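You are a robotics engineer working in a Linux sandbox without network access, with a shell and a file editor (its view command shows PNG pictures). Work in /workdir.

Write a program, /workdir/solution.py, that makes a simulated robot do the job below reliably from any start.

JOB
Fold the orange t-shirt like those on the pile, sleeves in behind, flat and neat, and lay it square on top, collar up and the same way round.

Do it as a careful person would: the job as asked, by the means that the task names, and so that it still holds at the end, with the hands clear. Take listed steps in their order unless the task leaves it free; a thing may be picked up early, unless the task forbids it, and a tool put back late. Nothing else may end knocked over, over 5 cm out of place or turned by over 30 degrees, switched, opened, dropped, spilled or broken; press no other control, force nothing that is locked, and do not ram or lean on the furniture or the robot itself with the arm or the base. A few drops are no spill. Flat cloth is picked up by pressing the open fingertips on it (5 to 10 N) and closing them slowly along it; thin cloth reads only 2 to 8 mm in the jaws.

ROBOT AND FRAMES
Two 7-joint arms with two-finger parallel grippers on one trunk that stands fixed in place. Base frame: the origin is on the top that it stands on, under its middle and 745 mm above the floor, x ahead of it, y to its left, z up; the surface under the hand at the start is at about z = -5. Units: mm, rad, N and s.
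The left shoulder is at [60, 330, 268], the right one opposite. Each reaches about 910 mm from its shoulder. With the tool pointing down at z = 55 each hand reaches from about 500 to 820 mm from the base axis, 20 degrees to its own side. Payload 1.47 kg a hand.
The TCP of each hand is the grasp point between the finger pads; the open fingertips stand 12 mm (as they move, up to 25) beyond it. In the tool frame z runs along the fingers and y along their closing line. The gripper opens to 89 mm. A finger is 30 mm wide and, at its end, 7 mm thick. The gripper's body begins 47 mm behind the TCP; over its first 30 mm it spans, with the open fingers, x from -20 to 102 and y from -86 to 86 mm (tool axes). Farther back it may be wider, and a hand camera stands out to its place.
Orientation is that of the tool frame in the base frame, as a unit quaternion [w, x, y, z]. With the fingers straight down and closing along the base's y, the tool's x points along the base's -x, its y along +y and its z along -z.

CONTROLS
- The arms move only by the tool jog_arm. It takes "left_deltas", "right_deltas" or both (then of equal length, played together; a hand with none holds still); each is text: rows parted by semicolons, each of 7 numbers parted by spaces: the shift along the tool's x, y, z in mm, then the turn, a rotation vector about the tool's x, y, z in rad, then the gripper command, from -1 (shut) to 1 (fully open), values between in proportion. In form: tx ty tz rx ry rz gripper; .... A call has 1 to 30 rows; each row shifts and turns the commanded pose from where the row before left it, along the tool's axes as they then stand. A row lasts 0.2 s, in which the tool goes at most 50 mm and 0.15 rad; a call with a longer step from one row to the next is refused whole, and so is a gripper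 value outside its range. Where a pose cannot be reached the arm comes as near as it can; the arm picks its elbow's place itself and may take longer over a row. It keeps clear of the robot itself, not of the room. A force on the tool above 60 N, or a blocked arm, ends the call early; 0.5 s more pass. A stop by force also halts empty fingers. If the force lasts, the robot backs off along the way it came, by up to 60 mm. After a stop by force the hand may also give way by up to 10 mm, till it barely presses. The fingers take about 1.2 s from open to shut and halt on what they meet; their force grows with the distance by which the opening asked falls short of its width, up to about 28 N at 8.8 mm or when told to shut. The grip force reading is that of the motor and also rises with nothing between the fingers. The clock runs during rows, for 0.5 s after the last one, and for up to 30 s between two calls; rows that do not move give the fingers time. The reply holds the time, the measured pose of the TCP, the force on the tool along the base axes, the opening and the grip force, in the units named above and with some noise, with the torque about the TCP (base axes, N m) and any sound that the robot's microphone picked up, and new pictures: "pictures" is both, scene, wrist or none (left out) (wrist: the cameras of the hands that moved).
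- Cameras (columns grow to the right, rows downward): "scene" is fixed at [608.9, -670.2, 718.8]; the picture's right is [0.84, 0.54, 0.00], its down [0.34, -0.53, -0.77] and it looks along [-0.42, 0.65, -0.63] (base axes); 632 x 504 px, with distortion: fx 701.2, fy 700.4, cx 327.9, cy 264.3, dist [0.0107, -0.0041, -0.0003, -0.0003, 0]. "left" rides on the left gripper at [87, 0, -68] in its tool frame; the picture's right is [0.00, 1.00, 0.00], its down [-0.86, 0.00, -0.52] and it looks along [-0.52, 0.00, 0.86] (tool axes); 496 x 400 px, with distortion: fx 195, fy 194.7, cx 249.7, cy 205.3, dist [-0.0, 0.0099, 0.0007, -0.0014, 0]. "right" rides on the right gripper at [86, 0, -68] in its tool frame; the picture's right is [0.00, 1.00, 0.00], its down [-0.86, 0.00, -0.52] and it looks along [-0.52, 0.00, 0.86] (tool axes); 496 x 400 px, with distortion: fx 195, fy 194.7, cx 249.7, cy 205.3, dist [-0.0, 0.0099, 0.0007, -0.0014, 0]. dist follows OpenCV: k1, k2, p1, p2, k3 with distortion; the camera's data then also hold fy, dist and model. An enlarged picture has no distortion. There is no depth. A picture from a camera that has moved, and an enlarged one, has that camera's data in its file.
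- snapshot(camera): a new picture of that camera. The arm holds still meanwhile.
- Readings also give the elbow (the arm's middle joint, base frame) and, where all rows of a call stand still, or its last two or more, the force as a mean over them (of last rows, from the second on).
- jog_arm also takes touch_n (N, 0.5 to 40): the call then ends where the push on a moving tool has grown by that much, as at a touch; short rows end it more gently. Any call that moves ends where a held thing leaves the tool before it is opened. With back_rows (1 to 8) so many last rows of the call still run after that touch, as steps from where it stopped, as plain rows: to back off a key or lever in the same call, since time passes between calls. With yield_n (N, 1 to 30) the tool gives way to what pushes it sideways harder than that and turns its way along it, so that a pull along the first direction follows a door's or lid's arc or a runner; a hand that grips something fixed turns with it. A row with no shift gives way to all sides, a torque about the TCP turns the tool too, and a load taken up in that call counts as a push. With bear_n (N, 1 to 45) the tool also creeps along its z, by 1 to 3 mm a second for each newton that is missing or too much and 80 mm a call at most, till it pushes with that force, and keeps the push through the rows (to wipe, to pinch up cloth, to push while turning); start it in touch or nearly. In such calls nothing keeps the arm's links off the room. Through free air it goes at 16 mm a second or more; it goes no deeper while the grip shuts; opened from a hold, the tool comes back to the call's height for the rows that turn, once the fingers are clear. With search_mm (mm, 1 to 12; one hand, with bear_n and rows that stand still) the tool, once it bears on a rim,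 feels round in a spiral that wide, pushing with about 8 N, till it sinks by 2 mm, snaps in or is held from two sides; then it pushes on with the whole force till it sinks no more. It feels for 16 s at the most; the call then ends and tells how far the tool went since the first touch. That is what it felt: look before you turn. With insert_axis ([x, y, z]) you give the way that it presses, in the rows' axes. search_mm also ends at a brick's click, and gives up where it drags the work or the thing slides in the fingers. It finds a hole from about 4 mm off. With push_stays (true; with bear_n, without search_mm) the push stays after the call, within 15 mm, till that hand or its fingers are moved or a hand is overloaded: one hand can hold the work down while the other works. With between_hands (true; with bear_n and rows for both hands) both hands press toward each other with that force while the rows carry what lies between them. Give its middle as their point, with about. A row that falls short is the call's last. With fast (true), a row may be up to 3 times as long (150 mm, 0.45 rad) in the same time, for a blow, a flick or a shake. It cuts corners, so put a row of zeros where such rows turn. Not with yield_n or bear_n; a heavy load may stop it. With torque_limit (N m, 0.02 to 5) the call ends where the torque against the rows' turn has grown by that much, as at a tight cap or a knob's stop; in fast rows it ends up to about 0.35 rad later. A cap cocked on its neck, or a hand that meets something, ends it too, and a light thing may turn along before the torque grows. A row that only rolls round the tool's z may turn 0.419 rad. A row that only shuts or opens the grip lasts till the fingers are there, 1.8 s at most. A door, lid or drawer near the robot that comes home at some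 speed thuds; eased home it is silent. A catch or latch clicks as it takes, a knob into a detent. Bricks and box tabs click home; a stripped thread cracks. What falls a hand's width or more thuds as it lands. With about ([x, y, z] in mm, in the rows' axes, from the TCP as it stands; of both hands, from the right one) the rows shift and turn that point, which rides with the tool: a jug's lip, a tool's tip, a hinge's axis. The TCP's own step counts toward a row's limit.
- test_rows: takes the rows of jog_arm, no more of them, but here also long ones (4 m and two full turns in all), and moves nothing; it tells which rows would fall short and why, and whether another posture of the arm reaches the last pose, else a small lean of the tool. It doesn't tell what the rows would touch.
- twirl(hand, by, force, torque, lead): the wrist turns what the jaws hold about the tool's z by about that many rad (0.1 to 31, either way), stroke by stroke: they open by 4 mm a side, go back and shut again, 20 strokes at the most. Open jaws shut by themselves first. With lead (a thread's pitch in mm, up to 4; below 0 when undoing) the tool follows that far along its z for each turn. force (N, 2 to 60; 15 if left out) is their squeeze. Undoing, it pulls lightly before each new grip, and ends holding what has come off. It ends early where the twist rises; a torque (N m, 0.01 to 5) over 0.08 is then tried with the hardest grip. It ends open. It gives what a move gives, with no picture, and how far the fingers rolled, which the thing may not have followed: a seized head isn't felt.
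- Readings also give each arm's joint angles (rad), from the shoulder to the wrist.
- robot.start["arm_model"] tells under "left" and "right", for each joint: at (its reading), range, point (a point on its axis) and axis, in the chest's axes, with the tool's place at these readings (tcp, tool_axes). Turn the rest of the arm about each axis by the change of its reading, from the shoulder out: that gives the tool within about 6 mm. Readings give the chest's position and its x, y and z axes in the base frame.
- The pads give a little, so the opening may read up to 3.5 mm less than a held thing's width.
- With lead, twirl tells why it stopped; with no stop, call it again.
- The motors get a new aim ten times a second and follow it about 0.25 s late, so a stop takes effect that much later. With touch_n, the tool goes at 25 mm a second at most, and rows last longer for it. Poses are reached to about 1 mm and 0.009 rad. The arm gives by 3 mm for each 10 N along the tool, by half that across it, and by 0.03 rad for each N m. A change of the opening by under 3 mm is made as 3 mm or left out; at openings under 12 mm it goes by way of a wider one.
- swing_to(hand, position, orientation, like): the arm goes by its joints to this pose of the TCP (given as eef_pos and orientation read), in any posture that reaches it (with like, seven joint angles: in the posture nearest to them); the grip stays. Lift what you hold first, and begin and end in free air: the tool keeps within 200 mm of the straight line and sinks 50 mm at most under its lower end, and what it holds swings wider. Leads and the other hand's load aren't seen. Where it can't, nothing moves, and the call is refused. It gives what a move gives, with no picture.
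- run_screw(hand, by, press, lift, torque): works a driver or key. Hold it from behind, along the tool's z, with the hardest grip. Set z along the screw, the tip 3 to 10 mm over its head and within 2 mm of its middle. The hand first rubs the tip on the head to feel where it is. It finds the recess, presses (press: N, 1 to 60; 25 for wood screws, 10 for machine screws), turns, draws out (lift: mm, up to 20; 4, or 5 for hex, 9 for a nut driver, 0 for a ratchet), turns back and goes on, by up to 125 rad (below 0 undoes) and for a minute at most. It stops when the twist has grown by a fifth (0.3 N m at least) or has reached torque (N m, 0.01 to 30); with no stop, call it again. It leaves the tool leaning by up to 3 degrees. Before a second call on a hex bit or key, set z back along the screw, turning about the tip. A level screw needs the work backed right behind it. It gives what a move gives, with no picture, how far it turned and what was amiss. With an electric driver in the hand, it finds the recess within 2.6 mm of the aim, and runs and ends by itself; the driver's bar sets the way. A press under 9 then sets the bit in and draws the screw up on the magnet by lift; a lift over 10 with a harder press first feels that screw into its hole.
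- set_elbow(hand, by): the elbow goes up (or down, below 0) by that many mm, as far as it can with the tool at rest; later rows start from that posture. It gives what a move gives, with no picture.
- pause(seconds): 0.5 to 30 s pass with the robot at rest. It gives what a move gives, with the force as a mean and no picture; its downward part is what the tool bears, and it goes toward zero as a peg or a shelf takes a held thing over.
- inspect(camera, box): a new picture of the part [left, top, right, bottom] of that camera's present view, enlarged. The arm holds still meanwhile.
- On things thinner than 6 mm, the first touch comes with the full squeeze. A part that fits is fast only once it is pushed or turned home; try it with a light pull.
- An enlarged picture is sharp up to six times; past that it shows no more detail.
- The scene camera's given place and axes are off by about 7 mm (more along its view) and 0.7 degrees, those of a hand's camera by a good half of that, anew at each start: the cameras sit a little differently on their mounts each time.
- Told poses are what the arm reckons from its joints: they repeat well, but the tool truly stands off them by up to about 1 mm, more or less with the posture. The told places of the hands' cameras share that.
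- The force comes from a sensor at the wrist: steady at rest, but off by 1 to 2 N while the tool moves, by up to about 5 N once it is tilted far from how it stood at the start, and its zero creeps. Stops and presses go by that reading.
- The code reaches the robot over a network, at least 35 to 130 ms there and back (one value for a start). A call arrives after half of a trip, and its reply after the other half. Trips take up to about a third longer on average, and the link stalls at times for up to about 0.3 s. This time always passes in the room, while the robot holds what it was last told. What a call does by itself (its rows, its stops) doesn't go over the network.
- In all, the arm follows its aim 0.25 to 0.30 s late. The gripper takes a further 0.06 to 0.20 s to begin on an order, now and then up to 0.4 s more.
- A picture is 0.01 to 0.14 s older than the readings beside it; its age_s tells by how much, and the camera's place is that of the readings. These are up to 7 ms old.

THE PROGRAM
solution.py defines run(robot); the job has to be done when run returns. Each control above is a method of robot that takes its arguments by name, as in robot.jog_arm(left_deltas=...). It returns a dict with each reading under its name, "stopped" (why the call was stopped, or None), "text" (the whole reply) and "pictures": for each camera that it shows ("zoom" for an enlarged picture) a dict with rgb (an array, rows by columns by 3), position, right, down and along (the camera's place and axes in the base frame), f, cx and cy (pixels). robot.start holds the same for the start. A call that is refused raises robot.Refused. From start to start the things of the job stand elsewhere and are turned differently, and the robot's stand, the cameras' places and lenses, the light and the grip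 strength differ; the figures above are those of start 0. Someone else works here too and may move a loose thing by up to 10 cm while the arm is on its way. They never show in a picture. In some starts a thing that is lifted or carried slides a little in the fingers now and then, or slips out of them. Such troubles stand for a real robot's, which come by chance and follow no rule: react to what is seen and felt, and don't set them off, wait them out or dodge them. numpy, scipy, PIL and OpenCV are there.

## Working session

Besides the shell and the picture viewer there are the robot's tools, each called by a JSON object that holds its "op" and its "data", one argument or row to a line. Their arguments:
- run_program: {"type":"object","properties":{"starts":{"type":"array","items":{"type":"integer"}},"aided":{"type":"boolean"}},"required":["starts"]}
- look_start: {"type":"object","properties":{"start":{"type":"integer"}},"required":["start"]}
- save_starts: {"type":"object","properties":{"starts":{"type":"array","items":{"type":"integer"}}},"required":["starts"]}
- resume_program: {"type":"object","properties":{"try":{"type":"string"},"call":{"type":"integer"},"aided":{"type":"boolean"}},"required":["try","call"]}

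Start 0 reads:
t: 0.0
left_eef_pos: [388.6, -48.6, 301.2]
left_orientation: [0.002, 0.003, 1.0, -0.001]
left_contact_force: [0.0, 0.0, 0.0]
left_moment: [0.0, 0.0, 0.0]
left_opening: 88.8
left_gripper_force: 0.1
left_joint angles: [0.668, 0.073, 0.195, 1.747, -0.016, 1.319, -2.279]
left_elbow: [111.0, 277.0, 556.0]
right_eef_pos: [362.6, -471.1, 309.0]
right_orientation: [0.0, 0.0, 1.0, 0.0]
right_contact_force: [0.0, 0.0, 0.0]
right_moment: [0.0, 0.0, 0.0]
right_opening: 88.8
right_gripper_force: 0.1
right_joint angles: [-0.969, -0.55, 0.41, 2.267, 0.213, 1.391, 2.491]
right_elbow: [14.0, -226.1, 543.0]
chest position: [-0.1, -0.0, 267.9]
chest axes: [[1.0, 0.0001, 0.0], [-0.0001, 1.0, 0.0], [0.0, 0.0, 1.0]]
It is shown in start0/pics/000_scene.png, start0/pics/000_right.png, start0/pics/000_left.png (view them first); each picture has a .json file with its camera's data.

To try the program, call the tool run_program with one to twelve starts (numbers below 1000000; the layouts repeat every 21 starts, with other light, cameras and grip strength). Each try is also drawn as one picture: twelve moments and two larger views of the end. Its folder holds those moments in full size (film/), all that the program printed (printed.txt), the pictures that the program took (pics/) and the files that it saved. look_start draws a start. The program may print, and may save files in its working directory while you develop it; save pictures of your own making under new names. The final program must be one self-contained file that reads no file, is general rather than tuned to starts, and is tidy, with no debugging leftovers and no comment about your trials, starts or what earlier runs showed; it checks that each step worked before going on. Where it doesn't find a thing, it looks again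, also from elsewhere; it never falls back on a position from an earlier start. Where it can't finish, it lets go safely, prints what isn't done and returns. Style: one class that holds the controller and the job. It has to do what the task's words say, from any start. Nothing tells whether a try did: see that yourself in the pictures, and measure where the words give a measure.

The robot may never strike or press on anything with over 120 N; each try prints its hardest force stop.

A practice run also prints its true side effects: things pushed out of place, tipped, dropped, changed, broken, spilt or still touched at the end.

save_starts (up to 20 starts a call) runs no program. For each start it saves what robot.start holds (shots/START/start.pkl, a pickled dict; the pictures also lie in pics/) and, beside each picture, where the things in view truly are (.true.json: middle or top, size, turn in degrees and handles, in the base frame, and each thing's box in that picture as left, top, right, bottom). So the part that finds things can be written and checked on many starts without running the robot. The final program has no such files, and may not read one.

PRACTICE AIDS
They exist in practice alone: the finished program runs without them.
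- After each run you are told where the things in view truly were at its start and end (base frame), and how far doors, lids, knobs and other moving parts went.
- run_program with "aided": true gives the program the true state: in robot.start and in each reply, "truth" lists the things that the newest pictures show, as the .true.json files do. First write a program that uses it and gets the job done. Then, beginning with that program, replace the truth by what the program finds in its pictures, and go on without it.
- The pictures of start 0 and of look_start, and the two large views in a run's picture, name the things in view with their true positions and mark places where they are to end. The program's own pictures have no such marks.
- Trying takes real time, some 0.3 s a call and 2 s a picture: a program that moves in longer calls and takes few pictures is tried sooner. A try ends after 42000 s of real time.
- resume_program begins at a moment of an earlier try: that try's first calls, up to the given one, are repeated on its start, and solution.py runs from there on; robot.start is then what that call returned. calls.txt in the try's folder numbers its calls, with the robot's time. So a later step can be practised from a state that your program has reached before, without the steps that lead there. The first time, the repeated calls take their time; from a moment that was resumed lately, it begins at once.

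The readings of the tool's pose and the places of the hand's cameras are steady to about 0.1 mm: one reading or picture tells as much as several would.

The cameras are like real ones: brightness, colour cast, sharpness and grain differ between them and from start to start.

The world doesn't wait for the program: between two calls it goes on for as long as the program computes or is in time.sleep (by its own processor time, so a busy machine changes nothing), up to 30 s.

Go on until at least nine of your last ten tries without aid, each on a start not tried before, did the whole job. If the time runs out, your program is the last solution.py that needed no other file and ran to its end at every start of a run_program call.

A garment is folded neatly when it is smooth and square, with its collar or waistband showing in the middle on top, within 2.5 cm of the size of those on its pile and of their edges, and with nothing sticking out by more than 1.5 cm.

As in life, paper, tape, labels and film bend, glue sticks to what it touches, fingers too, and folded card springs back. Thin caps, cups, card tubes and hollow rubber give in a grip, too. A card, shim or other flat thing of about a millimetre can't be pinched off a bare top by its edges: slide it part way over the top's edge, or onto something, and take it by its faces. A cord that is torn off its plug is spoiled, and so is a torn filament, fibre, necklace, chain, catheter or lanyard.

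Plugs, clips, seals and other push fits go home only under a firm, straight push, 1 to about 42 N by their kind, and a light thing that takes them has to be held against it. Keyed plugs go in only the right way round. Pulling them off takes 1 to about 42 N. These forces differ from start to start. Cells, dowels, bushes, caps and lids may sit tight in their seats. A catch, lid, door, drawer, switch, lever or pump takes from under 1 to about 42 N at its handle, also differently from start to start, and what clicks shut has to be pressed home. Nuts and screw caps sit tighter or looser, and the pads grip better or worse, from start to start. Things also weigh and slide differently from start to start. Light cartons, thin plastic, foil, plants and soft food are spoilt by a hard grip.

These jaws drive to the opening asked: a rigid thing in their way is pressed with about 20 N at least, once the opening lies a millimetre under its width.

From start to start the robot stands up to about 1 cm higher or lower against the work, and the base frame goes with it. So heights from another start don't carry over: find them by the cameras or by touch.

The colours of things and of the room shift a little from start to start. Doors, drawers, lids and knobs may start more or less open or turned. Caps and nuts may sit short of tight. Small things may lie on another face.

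```bash
cd /workdir; ls -laR . | head -50; cat start0/pics/*.json; nproc; free -g; python3 -c "import sys,numpy,scipy,cv2,PIL;print(sys.version,numpy.__version__,scipy.__version__,cv2.__version__)"; pip list 2>/dev/null
```

```text
.:
total 16
drwxr-xr-x  4 agent agent 4096 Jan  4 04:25 .
drwxr-xr-x 22 root  root  4096 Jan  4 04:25 ..
drwxr-xr-x  2 agent agent 4096 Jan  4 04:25 pics
drwxr-xr-x  3 agent agent 4096 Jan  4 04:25 start0

./pics:
total 8
drwxr-xr-x 2 agent agent 4096 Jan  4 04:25 .
drwxr-xr-x 4 agent agent 4096 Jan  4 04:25 ..

./start0:
total 12
drwxr-xr-x 3 agent agent 4096 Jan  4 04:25 .
drwxr-xr-x 4 agent agent 4096 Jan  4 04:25 ..
drwxr-xr-x 2 agent agent 4096 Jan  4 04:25 pics

./start0/pics:
total 900
drwxr-xr-x 2 agent agent   4096 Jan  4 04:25 .
drwxr-xr-x 3 agent agent   4096 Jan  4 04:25 ..
-rw-r--r-- 1 agent agent    269 Jan  1  1970 000_left.json
-rw-r--r-- 1 agent agent 222522 Jan  1  1970 000_left.png
-rw-r--r-- 1 agent agent    269 Jan  1  1970 000_right.json
-rw-r--r-- 1 agent agent 224049 Jan  1  1970 000_right.png
-rw-r--r-- 1 agent agent    275 Jan  1  1970 000_scene.json
-rw-r--r-- 1 agent agent 446708 Jan  1  1970 000_scene.png
{"position": [301.4, -47.2, 368.5], "right": [0.0061, 1.0, -0.0005], "down": [0.8549, -0.005, 0.5188], "along": [0.5188, -0.0036, -0.8549], "f": 195.0, "cx": 249.7, "cy": 205.3, "fy": 194.7, "dist": [-0.0, 0.0099, 0.0007, -0.0014, 0], "model": "radial", "age_s": 0.047}{"position": [275.5, -471.3, 377.1], "right": [0.0006, 1.0, 0.0013], "down": [0.8569, -0.0012, 0.5155], "along": [0.5155, 0.0009, -0.8569], "f": 195.0, "cx": 249.7, "cy": 205.3, "fy": 194.7, "dist": [-0.0, 0.0099, 0.0007, -0.0014, 0], "model": "radial", "age_s": 0.031}{"position": [608.9, -670.2, 718.8], "right": [0.8401, 0.5424, 0.0], "down": [0.3442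, -0.5332, -0.7728], "along": [-0.4191, 0.6492, -0.6347], "f": 701.2, "cx": 327.9, "cy": 264.3, "fy": 700.4, "dist": [0.0107, -0.0041, -0.0003, -0.0003, 0], "model": "radial", "age_s": 0.043}2
               total        used        free      shared  buff/cache   available
Mem:               3           0           3           0           0           3
Swap:              0           0           0
3.13.15 (main, Aug  5 2026, 12:25:43) [GCC 15.3.0] 2.3.5 1.16.1 4.12.0
```

View /workdir/start0/pics/000_scene.png

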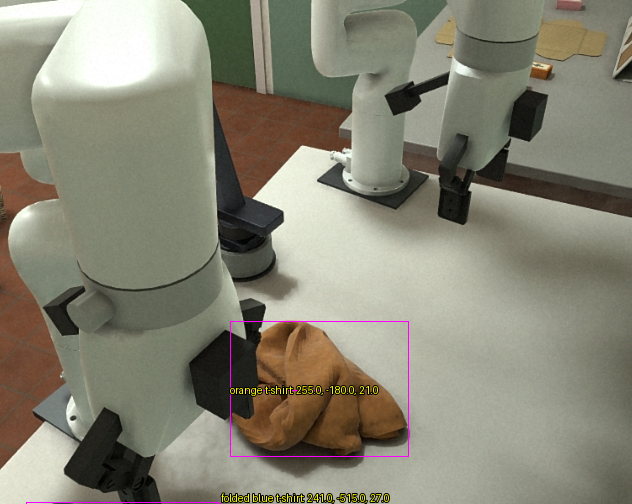

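View /workdir/start0/pics/000_right.png

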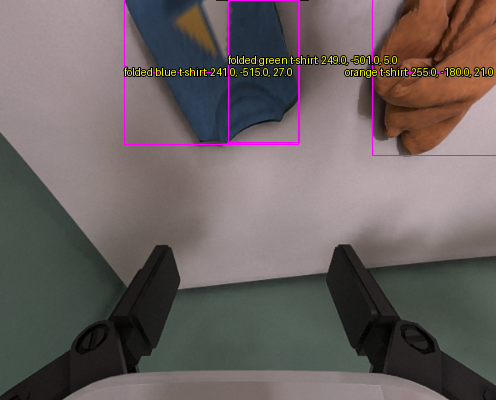

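View /workdir/start0/pics/000_left.png

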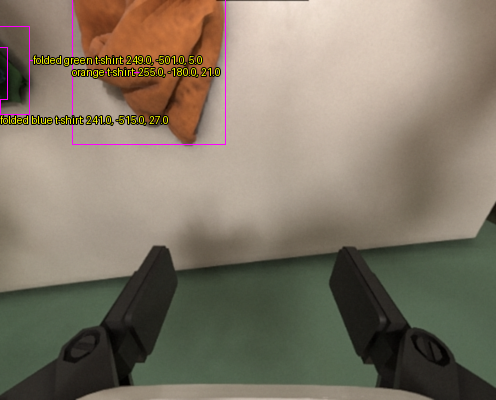

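{"op": "save_starts", "data": {
  "starts": [0,1,2,3,4,5,6,7,8,9,10,11,12,13,14,15,16,17,18,19]
}}

```text
shots/0: start.pkl, pics/000_scene.true.json, pics/000_right.true.json, pics/000_left.true.json
shots/1: start.pkl, pics/000_scene.true.json, pics/000_right.true.json, pics/000_left.true.json
shots/2: start.pkl, pics/000_scene.true.json, pics/000_right.true.json, pics/000_left.true.json
shots/3: start.pkl, pics/000_scene.true.json, pics/000_right.true.json, pics/000_left.true.json
shots/4: start.pkl, pics/000_scene.true.json, pics/000_right.true.json, pics/000_left.true.json
shots/5: start.pkl, pics/000_scene.true.json, pics/000_right.true.json, pics/000_left.true.json
shots/6: start.pkl, pics/000_scene.true.json, pics/000_right.true.json, pics/000_left.true.json
shots/7: start.pkl, pics/000_scene.true.json, pics/000_right.true.json, pics/000_left.true.json
shots/8: start.pkl, pics/000_scene.true.json, pics/000_right.true.json, pics/000_left.true.json
shots/9: start.pkl, pics/000_scene.true.json, pics/000_right.true.json, pics/000_left.true.json
shots/10: start.pkl, pics/000_scene.true.json, pics/000_right.true.json, pics/000_left.true.json
shots/11: start.pkl, pics/000_scene.true.json, pics/000_right.true.json, pics/000_left.true.json
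shots/12: start.pkl, pics/000_scene.true.json, pics/000_right.true.json, pics/000_left.true.json
shots/13: start.pkl, pics/000_scene.true.json, pics/000_right.true.json, pics/000_left.true.json
shots/14: start.pkl, pics/000_scene.true.json, pics/000_right.true.json, pics/000_left.true.json
shots/15: start.pkl, pics/000_scene.true.json, pics/000_right.true.json, pics/000_left.true.json
shots/16: start.pkl, pics/000_scene.true.json, pics/000_right.true.json, pics/000_left.true.json
shots/17: start.pkl, pics/000_scene.true.json, pics/000_right.true.json, pics/000_left.true.json
shots/18: start.pkl, pics/000_scene.true.json, pics/000_right.true.json, pics/000_left.true.json
shots/19: start.pkl, pics/000_scene.true.json, pics/000_right.true.json, pics/000_left.true.json
```

{"op": "look_start", "data": {
  "start": 1
}}

```text
t: 0.0
left_eef_pos: [389.5, -40.5, 320.8]
left_orientation: [0.0, 0.0, 1.0, 0.0]
left_contact_force: [0.0, 0.0, 0.0]
left_moment: [0.0, 0.0, 0.0]
left_opening: 88.9
left_gripper_force: 0.0
left_joint angles: [0.78, 0.056, 0.066, 1.707, -0.003, 1.379, -2.295]
left_elbow: [105.8, 278.9, 557.9]
right_eef_pos: [410.3, -497.9, 317.8]
right_orientation: [0.0, -0.001, 1.0, 0.0]
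right_contact_force: [0.0, 0.0, 0.0]
right_moment: [0.0, 0.0, 0.0]
right_opening: 88.9
right_gripper_force: 0.0
right_joint angles: [-1.079, -0.365, 0.527, 2.093, 0.185, 1.37, 2.524]
right_elbow: [53.9, -263.1, 558.1]
chest position: [0.2, -0.0, 268.0]
chest axes: [[1.0, 0.0004, 0.0], [-0.0004, 1.0, 0.0], [0.0, 0.0, 1.0]]
pictures: runs/002_start1/pics/000_scene.png, runs/002_start1/pics/000_right.png, runs/002_start1/pics/000_left.png
```

```bash
cd /workdir; python3 -c "
import pickle,json,numpy as np
s=pickle.load(open('shots/0/start.pkl','rb'))
for k,v in s.items():
    if k=='pictures':
        for c,p in v.items(): print(c,{a:(b if a!='rgb' else b.shape) for a,b in p.items()})
    else: print(k,repr(v))
for i in range(20):
    print(i)
    seen={}
    for c in ['scene','left','right']:
        t=json.load(open(f'shots/{i}/pics/000_{c}.true.json'))
        if i==0: print(t)
        for x in (t if isinstance(t,list) else t.get('things',[])):
            seen[x['name']]={k:v for k,v in x.items() if k not in('box','name')}
    for k,v in seen.items(): print('   ',k,v)
"
mkdir -p dev; cat > dev/mont.py <<'E'
import sys,cv2,numpy as np
def mont(files,out,cols,w=None,labels=None):
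    ims=[cv2.imread(f) if isinstance(f,str) else f for f in files]
    if w: ims=[cv2.resize(i,(w,int(i.shape[0]*w/i.shape[1])),interpolation=cv2.INTER_AREA) for i in ims]
    H=max(i.shape[0] for i in ims);W=max(i.shape[1] for i in ims)
    rows=(len(ims)+cols-1)//cols
    o=np.zeros((rows*H,cols*W,3),np.uint8)
    for k,i in enumerate(ims):
        y,x=k//cols*H,k%cols*W
        o[y:y+i.shape[0],x:x+i.shape[1]]=i
        lab=labels[k] if labels else (files[k].split('/')[-1][:-4] if isinstance(files[k],str) else '')
        cv2.putText(o,lab,(x+3,y+14),0,0.5,(0,0,0),3);cv2.putText(o,lab,(x+3,y+14),0,0.5,(0,255,255),1)
    cv2.imwrite(out,o)
if __name__=='__main__':
    mont(sys.argv[4:],sys.argv[1],int(sys.argv[2]),int(sys.argv[3]))
E
python3 dev/mont.py dev/m.png 5 400 $(for i in $(seq 0 19); do echo shots/$i/pics/000_scene.png; done)
python3 dev/mont.py dev/m2.png 5 400 $(for i in $(seq 0 19); do echo shots/$i/pics/000_right.png; done)
```

```text
stopped None
text 't: 0.0\nleft_eef_pos: [388.6, -48.6, 301.2]\nleft_orientation: [0.002, 0.003, 1.0, -0.001]\nleft_contact_force: [0.0, 0.0, 0.0]\nleft_moment: [0.0, 0.0, 0.0]\nleft_opening: 88.8\nleft_gripper_force: 0.1\nleft_joint angles: [0.668, 0.073, 0.195, 1.747, -0.016, 1.319, -2.279]\nleft_elbow: [111.0, 277.0, 556.0]\nright_eef_pos: [362.6, -471.1, 309.0]\nright_orientation: [0.0, 0.0, 1.0, 0.0]\nright_contact_force: [0.0, 0.0, 0.0]\nright_moment: [0.0, 0.0, 0.0]\nright_opening: 88.8\nright_gripper_force: 0.1\nright_joint angles: [-0.969, -0.55, 0.41, 2.267, 0.213, 1.391, 2.491]\nright_elbow: [14.0, -226.1, 543.0]\nchest position: [-0.1, -0.0, 267.9]\nchest axes: [[1.0, 0.0001, 0.0], [-0.0001, 1.0, 0.0], [0.0, 0.0, 1.0]]'
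t 0.0
left_eef_pos [388.6, -48.6, 301.2]
left_orientation [0.002, 0.003, 1.0, -0.001]
left_contact_force [0.0, 0.0, 0.0]
left_moment [0.0, 0.0, 0.0]
left_opening 88.8
left_gripper_force 0.1
left_joint angles [0.668, 0.073, 0.195, 1.747, -0.016, 1.319, -2.279]
left_elbow [111.0, 277.0, 556.0]
right_eef_pos [362.6, -471.1, 309.0]
right_orientation [0.0, 0.0, 1.0, 0.0]
right_contact_force [0.0, 0.0, 0.0]
right_moment [0.0, 0.0, 0.0]
right_opening 88.8
right_gripper_force 0.1
right_joint angles [-0.969, -0.55, 0.41, 2.267, 0.213, 1.391, 2.491]
right_elbow [14.0, -226.1, 543.0]
chest position [-0.1, -0.0, 267.9]
chest axes [[1.0, 0.0001, 0.0], [-0.0001, 1.0, 0.0], [0.0, 0.0, 1.0]]
scene {'position': array([ 608.9, -670.2,  718.8]), 'right': array([0.8401, 0.5424, 0.    ]), 'down': array([ 0.3442, -0.5332, -0.7728]), 'along': array([-0.4191,  0.6492, -0.6347]), 'f': 701.2, 'cx': 327.9, 'cy': 264.3, 'fy': 700.4, 'dist': array([ 0.0107, -0.0041, -0.0003, -0.0003,  0.    ]), 'model': 'radial', 'age_s': 0.043, 'rgb': (504, 632, 3)}
right {'position': array([ 275.5, -471.3,  377.1]), 'right': array([6.0e-04, 1.0e+00, 1.3e-03]), 'down': array([ 0.8569, -0.0012,  0.5155]), 'along': array([ 0.5155,  0.0009, -0.8569]), 'f': 195.0, 'cx': 249.7, 'cy': 205.3, 'fy': 194.7, 'dist': array([-0.    ,  0.0099,  0.0007, -0.0014,  0.    ]), 'model': 'radial', 'age_s': 0.031, 'rgb': (400, 496, 3)}
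left {'position': array([301.4, -47.2, 368.5]), 'right': array([ 6.1e-03,  1.0e+00, -5.0e-04]), 'down': array([ 0.8549, -0.005 ,  0.5188]), 'along': array([ 0.5188, -0.0036, -0.8549]), 'f': 195.0, 'cx': 249.7, 'cy': 205.3, 'fy': 194.7, 'dist': array([-0.    ,  0.0099,  0.0007, -0.0014,  0.    ]), 'model': 'radial', 'age_s': 0.047, 'rgb': (400, 496, 3)}
arm_model {'left': {'at': [0.66898, 0.07365, 0.19565, 1.74638, -0.01641, 1.31929, -2.27975], 'range': [[-3.05433, 3.05433], [-2.02458, 2.05949], [-3.05433, 3.05433], [-0.05236, 3.15905], [-3.05433, 3.05433], [-1.65806, 3.10669], [-3.05433, 3.05433]], 'point': [[60.0, 330.0, 0.0], [60.0, 330.0, 0.0], [76.9, 316.6, 292.2], [110.9, 276.8, 288.5], [338.7, 9.7, 279.6], [338.7, 9.7, 279.6], [388.1, -48.5, 182.9]], 'axis': [[0.0, 0.0, -1.0], [0.6202, 0.7845, 0.0], [-0.0577, 0.0456, -0.9973], [0.7605, 0.6492, -0.0143], [-0.6267, 0.7396, 0.2453], [0.7632, 0.6462, 0.0017], [-0.0036, 0.0017, 1.0]], 'slides': [False, False, False, False, False, False, False], 'tcp': [388.7, -48.7, 33.1], 'tool_axes': [[-1.0, 0.0064, -0.0036], [0.0064, 1.0, -0.0017], [0.0036, -0.0017, -1.0]]}, 'right': {'at': [-0.96796, -0.54978, 0.41033, 2.26753, 0.21345, 1.39085, 2.49024], 'range': [[-3.05433, 3.05433], [-2.02458, 2.05949], [-3.05433, 3.05433], [-0.05236, 3.15905], [-3.05433, 3.05433], [-1.65806, 3.10669], [-3.05433, 3.05433]], 'point': [[60.0, -330.0, 0.0], [60.0, -330.0, 0.0], [-26.8, -203.9, 249.9], [13.7, -225.8, 275.0], [302.4, -425.4, 288.0], [302.4, -425.4, 288.0], [362.7, -471.5, 190.9]], 'axis': [[0.0, 0.0, 1.0], [0.8238, 0.5669, 0.0], [-0.2962, 0.4304, 0.8527], [0.5626, 0.8001, -0.2084], [0.7821, -0.5967, -0.1797], [0.6066, 0.795, -0.0001], [-0.0006, 0.0004, -1.0]], 'slides': [False, False, False, False, False, False, False], 'tcp': [362.6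, -471.4, 41.1], 'tool_axes': [[-1.0, 0.0004, 0.0006], [0.0004, 1.0, 0.0004], [-0.0006, 0.0004, -1.0]]}}
0
{'time_s': 0.0, 'things': [{'name': 'orange t-shirt', 'centre': [255.0, -180.0, 21.0], 'corners': [[162.0, -250.0, 1.0], [283.0, -277.0, 27.0], [387.0, -152.0, 3.0], [186.0, -89.0, 3.0]], 'top_z': 68.0, 'own_corners': [[271.0, -169.0, -3.0], [204.0, -164.0, -3.0], [162.0, -161.0, 1.0], [353.0, -169.0, -4.0]], 'lies_open': 0.24, 'neck': [161.0, -114.0, -3.0], 'box': [230, 321, 408, 456]}, {'name': 'folded blue t-shirt', 'centre': [241.0, -515.0, 27.0], 'size': [189.0, 229.0, 21.0], 'yaw': -67.0, 'tilt': 0, 'foot_top_z': [16.0, 37.0], 'box': [26, 502, 217, 530]}, {'name': 'folded green t-shirt', 'centre': [249.0, -501.0, 5.0], 'size': [189.0, 229.0, 21.0], 'yaw': -70.0, 'tilt': 0, 'foot_top_z': [-7.0, 18.0]}]}
{'time_s': 0.0, 'things': [{'name': 'orange t-shirt', 'centre': [255.0, -180.0, 21.0], 'corners': [[162.0, -250.0, 1.0], [283.0, -277.0, 27.0], [387.0, -152.0, 3.0], [186.0, -89.0, 3.0]], 'top_z': 68.0, 'own_corners': [[271.0, -169.0, -3.0], [204.0, -164.0, -3.0], [162.0, -161.0, 1.0], [353.0, -169.0, -4.0]], 'lies_open': 0.24, 'neck': [161.0, -114.0, -3.0], 'box': [72, -5, 225, 144]}, {'name': 'folded blue t-shirt', 'centre': [241.0, -515.0, 27.0], 'size': [189.0, 229.0, 21.0], 'yaw': -67.0, 'tilt': 0, 'foot_top_z': [16.0, 37.0], 'box': [-21, 47, 7, 99]}, {'name': 'folded green t-shirt', 'centre': [249.0, -501.0, 5.0], 'size': [189.0, 229.0, 21.0], 'yaw': -70.0, 'tilt': 0, 'foot_top_z': [-7.0, 18.0], 'box': [-23, 26, 29, 114]}]}
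{'time_s': 0.0, 'things': [{'name': 'orange t-shirt', 'centre': [255.0, -180.0, 21.0], 'corners': [[162.0, -250.0, 1.0], [283.0, -277.0, 27.0], [387.0, -152.0, 3.0], [186.0, -89.0, 3.0]], 'top_z': 68.0, 'own_corners': [[271.0, -169.0, -3.0], [204.0, -164.0, -3.0], [162.0, -161.0, 1.0], [353.0, -169.0, -4.0]], 'lies_open': 0.24, 'neck': [161.0, -114.0, -3.0], 'box': [372, -12, 524, 155]}, {'name': 'folded blue t-shirt', 'centre': [241.0, -515.0, 27.0], 'size': [189.0, 229.0, 21.0], 'yaw': -67.0, 'tilt': 0, 'foot_top_z': [16.0, 37.0], 'box': [124, -2, 298, 144]}, {'name': 'folded green t-shirt', 'centre': [249.0, -501.0, 5.0], 'size': [189.0, 229.0, 21.0], 'yaw': -70.0, 'tilt': 0, 'foot_top_z': [-7.0, 18.0], 'box': [228, 0, 299, 142]}]}
    orange t-shirt {'centre': [255.0, -180.0, 21.0], 'corners': [[162.0, -250.0, 1.0], [283.0, -277.0, 27.0], [387.0, -152.0, 3.0], [186.0, -89.0, 3.0]], 'top_z': 68.0, 'own_corners': [[271.0, -169.0, -3.0], [204.0, -164.0, -3.0], [162.0, -161.0, 1.0], [353.0, -169.0, -4.0]], 'lies_open': 0.24, 'neck': [161.0, -114.0, -3.0]}
    folded blue t-shirt {'centre': [241.0, -515.0, 27.0], 'size': [189.0, 229.0, 21.0], 'yaw': -67.0, 'tilt': 0, 'foot_top_z': [16.0, 37.0]}
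    folded green t-shirt {'centre': [249.0, -501.0, 5.0], 'size': [189.0, 229.0, 21.0], 'yaw': -70.0, 'tilt': 0, 'foot_top_z': [-7.0, 18.0]}
1
    orange t-shirt {'centre': [223.0, -232.0, 25.0], 'corners': [[339.0, -217.0, 5.0], [247.0, -134.0, 30.0], [95.0, -190.0, 7.0], [238.0, -345.0, 7.0]], 'top_z': 72.0, 'own_corners': [[204.0, -233.0, 0.0], [259.0, -271.0, 0.0], [294.0, -295.0, 4.0], [132.0, -192.0, 0.0]], 'lies_open': 0.24, 'neck': [272.0, -336.0, 1.0]}
    folded blue t-shirt {'centre': [278.0, 181.0, 30.0], 'size': [189.0, 229.0, 21.0], 'yaw': 96.0, 'tilt': 0, 'foot_top_z': [20.0, 41.0]}
    folded green t-shirt {'centre': [266.0, 170.0, 9.0], 'size': [189.0, 229.0, 21.0], 'yaw': 93.0, 'tilt': 0, 'foot_top_z': [-3.0, 22.0]}
2
    orange t-shirt {'centre': [212.0, -137.0, 17.0], 'corners': [[105.0, -184.0, -3.0], [210.0, -238.0, 14.0], [346.0, -139.0, -1.0], [164.0, -32.0, -1.0]], 'top_z': 64.0, 'own_corners': [[229.0, -130.0, -7.0], [166.0, -110.0, -7.0], [125.0, -97.0, -3.0], [310.0, -147.0, -8.0]], 'lies_open': 0.24, 'neck': [135.0, -51.0, -7.0]}
    folded blue t-shirt {'centre': [429.0, -591.0, 22.0], 'size': [189.0, 229.0, 21.0], 'yaw': -36.0, 'tilt': 0, 'foot_top_z': [12.0, 33.0]}
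    folded green t-shirt {'centre': [428.0, -575.0, 1.0], 'size': [189.0, 229.0, 21.0], 'yaw': -38.0, 'tilt': 0, 'foot_top_z': [-11.0, 14.0]}
3
    orange t-shirt {'centre': [205.0, -68.0, 26.0], 'corners': [[321.0, -53.0, 5.0], [228.0, 30.0, 31.0], [77.0, -27.0, 7.0], [220.0, -181.0, 8.0]], 'top_z': 73.0, 'own_corners': [[186.0, -69.0, 1.0], [241.0, -107.0, 1.0], [276.0, -131.0, 5.0], [114.0, -29.0, 1.0]], 'lies_open': 0.24, 'neck': [253.0, -172.0, 1.0]}
    folded blue t-shirt {'centre': [309.0, 326.0, 31.0], 'size': [189.0, 229.0, 21.0], 'yaw': 117.0, 'tilt': 0, 'foot_top_z': [21.0, 41.0]}
    folded green t-shirt {'centre': [303.0, 321.0, 10.0], 'size': [189.0, 229.0, 21.0], 'yaw': 114.0, 'tilt': 0, 'foot_top_z': [-2.0, 22.0]}
4
    orange t-shirt {'centre': [266.0, -110.0, 18.0], 'corners': [[150.0, -96.0, -2.0], [219.0, -199.0, 23.0], [380.0, -181.0, 0.0], [279.0, 4.0, 0.0]], 'top_z': 65.0, 'own_corners': [[285.0, -113.0, -7.0], [241.0, -63.0, -7.0], [212.0, -32.0, -3.0], [345.0, -170.0, -7.0]], 'lies_open': 0.24, 'neck': [244.0, 3.0, -6.0]}
    folded blue t-shirt {'centre': [256.0, -481.0, 23.0], 'size': [189.0, 229.0, 21.0], 'yaw': -92.0, 'tilt': 0, 'foot_top_z': [13.0, 34.0]}
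    folded green t-shirt {'centre': [267.0, -477.0, 2.0], 'size': [189.0, 229.0, 21.0], 'yaw': -95.0, 'tilt': 0, 'foot_top_z': [-10.0, 15.0]}
5
    orange t-shirt {'centre': [176.0, 55.0, 25.0], 'corners': [[256.0, -30.0, 4.0], [268.0, 94.0, 30.0], [133.0, 183.0, 6.0], [93.0, -25.0, 7.0]], 'top_z': 72.0, 'own_corners': [[163.0, 69.0, 0.0], [165.0, 3.0, 0.0], [167.0, -39.0, 4.0], [153.0, 151.0, 0.0]], 'lies_open': 0.24, 'neck': [121.0, -46.0, 0.0]}
    folded blue t-shirt {'centre': [474.0, 326.0, 30.0], 'size': [189.0, 229.0, 21.0], 'yaw': 53.0, 'tilt': 0, 'foot_top_z': [20.0, 41.0]}
    folded green t-shirt {'centre': [458.0, 326.0, 9.0], 'size': [189.0, 229.0, 21.0], 'yaw': 50.0, 'tilt': 0, 'foot_top_z': [-3.0, 21.0]}
6
    orange t-shirt {'centre': [204.0, -148.0, 21.0], 'corners': [[130.0, -238.0, 1.0], [254.0, -236.0, 27.0], [326.0, -90.0, 3.0], [115.0, -76.0, 4.0]], 'top_z': 69.0, 'own_corners': [[217.0, -134.0, -3.0], [151.0, -144.0, -3.0], [109.0, -151.0, 1.0], [297.0, -114.0, -3.0]], 'lies_open': 0.24, 'neck': [97.0, -106.0, -3.0]}
    folded blue t-shirt {'centre': [487.0, -557.0, 27.0], 'size': [189.0, 229.0, 21.0], 'yaw': -73.0, 'tilt': 0, 'foot_top_z': [17.0, 37.0]}
    folded green t-shirt {'centre': [491.0, -547.0, 6.0], 'size': [189.0, 229.0, 21.0], 'yaw': -76.0, 'tilt': 0, 'foot_top_z': [-7.0, 18.0]}
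7
    orange t-shirt {'centre': [314.0, -16.0, 25.0], 'corners': [[430.0, -35.0, 4.0], [365.0, 71.0, 30.0], [203.0, 60.0, 6.0], [297.0, -129.0, 7.0]], 'top_z': 72.0, 'own_corners': [[296.0, -12.0, 0.0], [338.0, -64.0, 0.0], [365.0, -96.0, 4.0], [238.0, 47.0, 0.0]], 'lies_open': 0.24, 'neck': [331.0, -129.0, 0.0]}
    folded blue t-shirt {'centre': [462.0, 403.0, 30.0], 'size': [189.0, 229.0, 21.0], 'yaw': 84.0, 'tilt': 0, 'foot_top_z': [20.0, 41.0]}
    folded green t-shirt {'centre': [449.0, 399.0, 9.0], 'size': [189.0, 229.0, 21.0], 'yaw': 81.0, 'tilt': 0, 'foot_top_z': [-3.0, 21.0]}
8
    orange t-shirt {'centre': [347.0, 0.0, 21.0], 'corners': [[447.0, -61.0, 1.0], [427.0, 62.0, 27.0], [273.0, 113.0, 3.0], [288.0, -98.0, 3.0]], 'top_z': 68.0, 'own_corners': [[331.0, 11.0, -4.0], [351.0, -53.0, -3.0], [363.0, -93.0, 1.0], [301.0, 88.0, -4.0]], 'lies_open': 0.24, 'neck': [320.0, -111.0, -3.0]}
    folded blue t-shirt {'centre': [317.0, 396.0, 26.0], 'size': [189.0, 229.0, 21.0], 'yaw': 100.0, 'tilt': 0, 'foot_top_z': [16.0, 37.0]}
    folded green t-shirt {'centre': [308.0, 389.0, 5.0], 'size': [189.0, 229.0, 21.0], 'yaw': 97.0, 'tilt': 0, 'foot_top_z': [-7.0, 18.0]}
9
    orange t-shirt {'centre': [240.0, -14.0, 24.0], 'corners': [[133.0, -61.0, 4.0], [245.0, -114.0, 30.0], [375.0, -17.0, 6.0], [194.0, 91.0, 6.0]], 'top_z': 72.0, 'own_corners': [[258.0, -7.0, 0.0], [195.0, 14.0, 0.0], [154.0, 26.0, 4.0], [339.0, -25.0, 0.0]], 'lies_open': 0.24, 'neck': [164.0, 72.0, 0.0]}
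    folded blue t-shirt {'centre': [277.0, -471.0, 30.0], 'size': [189.0, 229.0, 21.0], 'yaw': -102.0, 'tilt': 0, 'foot_top_z': [20.0, 40.0]}
    folded green t-shirt {'centre': [287.0, -474.0, 9.0], 'size': [189.0, 229.0, 21.0], 'yaw': -105.0, 'tilt': 0, 'foot_top_z': [-4.0, 21.0]}
10
    orange t-shirt {'centre': [303.0, -188.0, 18.0], 'corners': [[397.0, -119.0, -2.0], [276.0, -91.0, 24.0], [171.0, -215.0, 0.0], [372.0, -280.0, 0.0]], 'top_z': 65.0, 'own_corners': [[287.0, -199.0, -6.0], [353.0, -205.0, -6.0], [396.0, -208.0, -2.0], [205.0, -199.0, -7.0]], 'lies_open': 0.24, 'neck': [396.0, -255.0, -6.0]}
11
    orange t-shirt {'centre': [267.0, 179.0, 24.0], 'corners': [[375.0, 134.0, 3.0], [336.0, 252.0, 29.0], [176.0, 278.0, 5.0], [224.0, 72.0, 6.0]], 'top_z': 71.0, 'own_corners': [[250.0, 187.0, -1.0], [279.0, 127.0, -1.0], [298.0, 89.0, 3.0], [207.0, 257.0, -1.0]], 'lies_open': 0.24, 'neck': [258.0, 64.0, -1.0]}
    folded blue t-shirt {'centre': [349.0, 539.0, 29.0], 'size': [189.0, 229.0, 21.0], 'yaw': 96.0, 'tilt': 0, 'foot_top_z': [19.0, 39.0]}
    folded green t-shirt {'centre': [338.0, 530.0, 8.0], 'size': [189.0, 229.0, 21.0], 'yaw': 94.0, 'tilt': 0, 'foot_top_z': [-4.0, 20.0]}
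12
    orange t-shirt {'centre': [254.0, -238.0, 23.0], 'corners': [[363.0, -195.0, 3.0], [253.0, -137.0, 28.0], [120.0, -230.0, 5.0], [297.0, -344.0, 5.0]], 'top_z': 70.0, 'own_corners': [[236.0, -244.0, -2.0], [299.0, -267.0, -2.0], [339.0, -281.0, 2.0], [156.0, -223.0, -2.0]], 'lies_open': 0.24, 'neck': [327.0, -327.0, -1.0]}
    folded blue t-shirt {'centre': [238.0, 121.0, 28.0], 'size': [189.0, 229.0, 21.0], 'yaw': 92.0, 'tilt': 0, 'foot_top_z': [18.0, 39.0]}
    folded green t-shirt {'centre': [226.0, 115.0, 7.0], 'size': [189.0, 229.0, 21.0], 'yaw': 89.0, 'tilt': 0, 'foot_top_z': [-5.0, 20.0]}
13
    orange t-shirt {'centre': [224.0, -48.0, 16.0], 'corners': [[340.0, -35.0, -4.0], [249.0, 50.0, 22.0], [96.0, -5.0, -2.0], [237.0, -161.0, -2.0]], 'top_z': 64.0, 'own_corners': [[205.0, -49.0, -8.0], [259.0, -87.0, -8.0], [294.0, -111.0, -4.0], [134.0, -7.0, -9.0]], 'lies_open': 0.24, 'neck': [271.0, -152.0, -8.0]}
    folded blue t-shirt {'centre': [351.0, 439.0, 22.0], 'size': [189.0, 229.0, 21.0], 'yaw': 99.0, 'tilt': 0, 'foot_top_z': [11.0, 32.0]}
    folded green t-shirt {'centre': [340.0, 427.0, 1.0], 'size': [189.0, 229.0, 21.0], 'yaw': 96.0, 'tilt': 0, 'foot_top_z': [-12.0, 13.0]}
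14
    orange t-shirt {'centre': [163.0, 78.0, 18.0], 'corners': [[280.0, 67.0, -2.0], [208.0, 168.0, 24.0], [47.0, 146.0, 0.0], [154.0, -36.0, 0.0]], 'top_z': 66.0, 'own_corners': [[145.0, 81.0, -6.0], [190.0, 32.0, -6.0], [219.0, 1.0, -2.0], [83.0, 135.0, -7.0]], 'lies_open': 0.24, 'neck': [189.0, -34.0, -6.0]}
    folded blue t-shirt {'centre': [394.0, 403.0, 24.0], 'size': [189.0, 229.0, 21.0], 'yaw': 75.0, 'tilt': 0, 'foot_top_z': [13.0, 34.0]}
    folded green t-shirt {'centre': [380.0, 398.0, 3.0], 'size': [189.0, 229.0, 21.0], 'yaw': 72.0, 'tilt': 0, 'foot_top_z': [-10.0, 15.0]}
15
    orange t-shirt {'centre': [113.0, -155.0, 25.0], 'corners': [[23.0, -230.0, 5.0], [146.0, -250.0, 31.0], [244.0, -121.0, 7.0], [39.0, -67.0, 7.0]], 'top_z': 73.0, 'own_corners': [[129.0, -144.0, 1.0], [62.0, -141.0, 1.0], [20.0, -140.0, 5.0], [211.0, -139.0, 1.0]], 'lies_open': 0.24, 'neck': [16.0, -94.0, 1.0]}
    folded blue t-shirt {'centre': [443.0, -270.0, 31.0], 'size': [189.0, 229.0, 21.0], 'yaw': -24.0, 'tilt': 0, 'foot_top_z': [21.0, 41.0]}
    folded green t-shirt {'centre': [443.0, -259.0, 10.0], 'size': [189.0, 229.0, 21.0], 'yaw': -26.0, 'tilt': 0, 'foot_top_z': [-3.0, 22.0]}
16
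    orange t-shirt {'centre': [177.0, -138.0, 20.0], 'corners': [[66.0, -99.0, 0.0], [112.0, -215.0, 25.0], [273.0, -232.0, 2.0], [214.0, -29.0, 2.0]], 'top_z': 67.0, 'own_corners': [[194.0, -145.0, -5.0], [162.0, -86.0, -4.0], [141.0, -50.0, 0.0], [241.0, -213.0, -5.0]], 'lies_open': 0.24, 'neck': [180.0, -23.0, -4.0]}
    folded blue t-shirt {'centre': [62.0, -570.0, 25.0], 'size': [189.0, 229.0, 21.0], 'yaw': -103.0, 'tilt': 0, 'foot_top_z': [15.0, 36.0]}
    folded green t-shirt {'centre': [72.0, -572.0, 4.0], 'size': [189.0, 229.0, 21.0], 'yaw': -106.0, 'tilt': 0, 'foot_top_z': [-8.0, 17.0]}
17
    orange t-shirt {'centre': [279.0, -84.0, 17.0], 'corners': [[168.0, -122.0, -3.0], [276.0, -184.0, 23.0], [413.0, -97.0, -1.0], [240.0, 24.0, -1.0]], 'top_z': 65.0, 'own_corners': [[297.0, -78.0, -7.0], [235.0, -53.0, -7.0], [196.0, -37.0, -3.0], [376.0, -102.0, -7.0]], 'lies_open': 0.24, 'neck': [209.0, 8.0, -7.0]}
    folded blue t-shirt {'centre': [369.0, -346.0, 23.0], 'size': [189.0, 229.0, 21.0], 'yaw': -97.0, 'tilt': 0, 'foot_top_z': [13.0, 33.0]}
    folded green t-shirt {'centre': [378.0, -342.0, 2.0], 'size': [189.0, 229.0, 21.0], 'yaw': -99.0, 'tilt': 0, 'foot_top_z': [-11.0, 14.0]}
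18
    orange t-shirt {'centre': [292.0, 271.0, 16.0], 'corners': [[176.0, 261.0, -4.0], [265.0, 174.0, 22.0], [419.0, 225.0, -2.0], [282.0, 385.0, -2.0]], 'top_z': 63.0, 'own_corners': [[311.0, 272.0, -8.0], [258.0, 312.0, -8.0], [224.0, 337.0, -4.0], [381.0, 228.0, -9.0]], 'lies_open': 0.24, 'neck': [248.0, 377.0, -8.0]}
    folded blue t-shirt {'centre': [178.0, -85.0, 22.0], 'size': [189.0, 229.0, 21.0], 'yaw': -98.0, 'tilt': 0, 'foot_top_z': [11.0, 32.0]}
    folded green t-shirt {'centre': [189.0, -83.0, 0.0], 'size': [189.0, 229.0, 21.0], 'yaw': -101.0, 'tilt': 0, 'foot_top_z': [-12.0, 13.0]}
19
    orange t-shirt {'centre': [222.0, -180.0, 21.0], 'corners': [[332.0, -221.0, 1.0], [294.0, -109.0, 19.0], [127.0, -85.0, 3.0], [183.0, -288.0, 4.0]], 'top_z': 69.0, 'own_corners': [[204.0, -173.0, -3.0], [236.0, -232.0, -3.0], [256.0, -269.0, 1.0], [159.0, -104.0, -3.0]], 'lies_open': 0.24, 'neck': [217.0, -295.0, -3.0]}
    folded blue t-shirt {'centre': [286.0, 157.0, 27.0], 'size': [189.0, 229.0, 21.0], 'yaw': 116.0, 'tilt': 0, 'foot_top_z': [17.0, 37.0]}
    folded green t-shirt {'centre': [280.0, 152.0, 6.0], 'size': [189.0, 229.0, 21.0], 'yaw': 114.0, 'tilt': 0, 'foot_top_z': [-7.0, 18.0]}
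```

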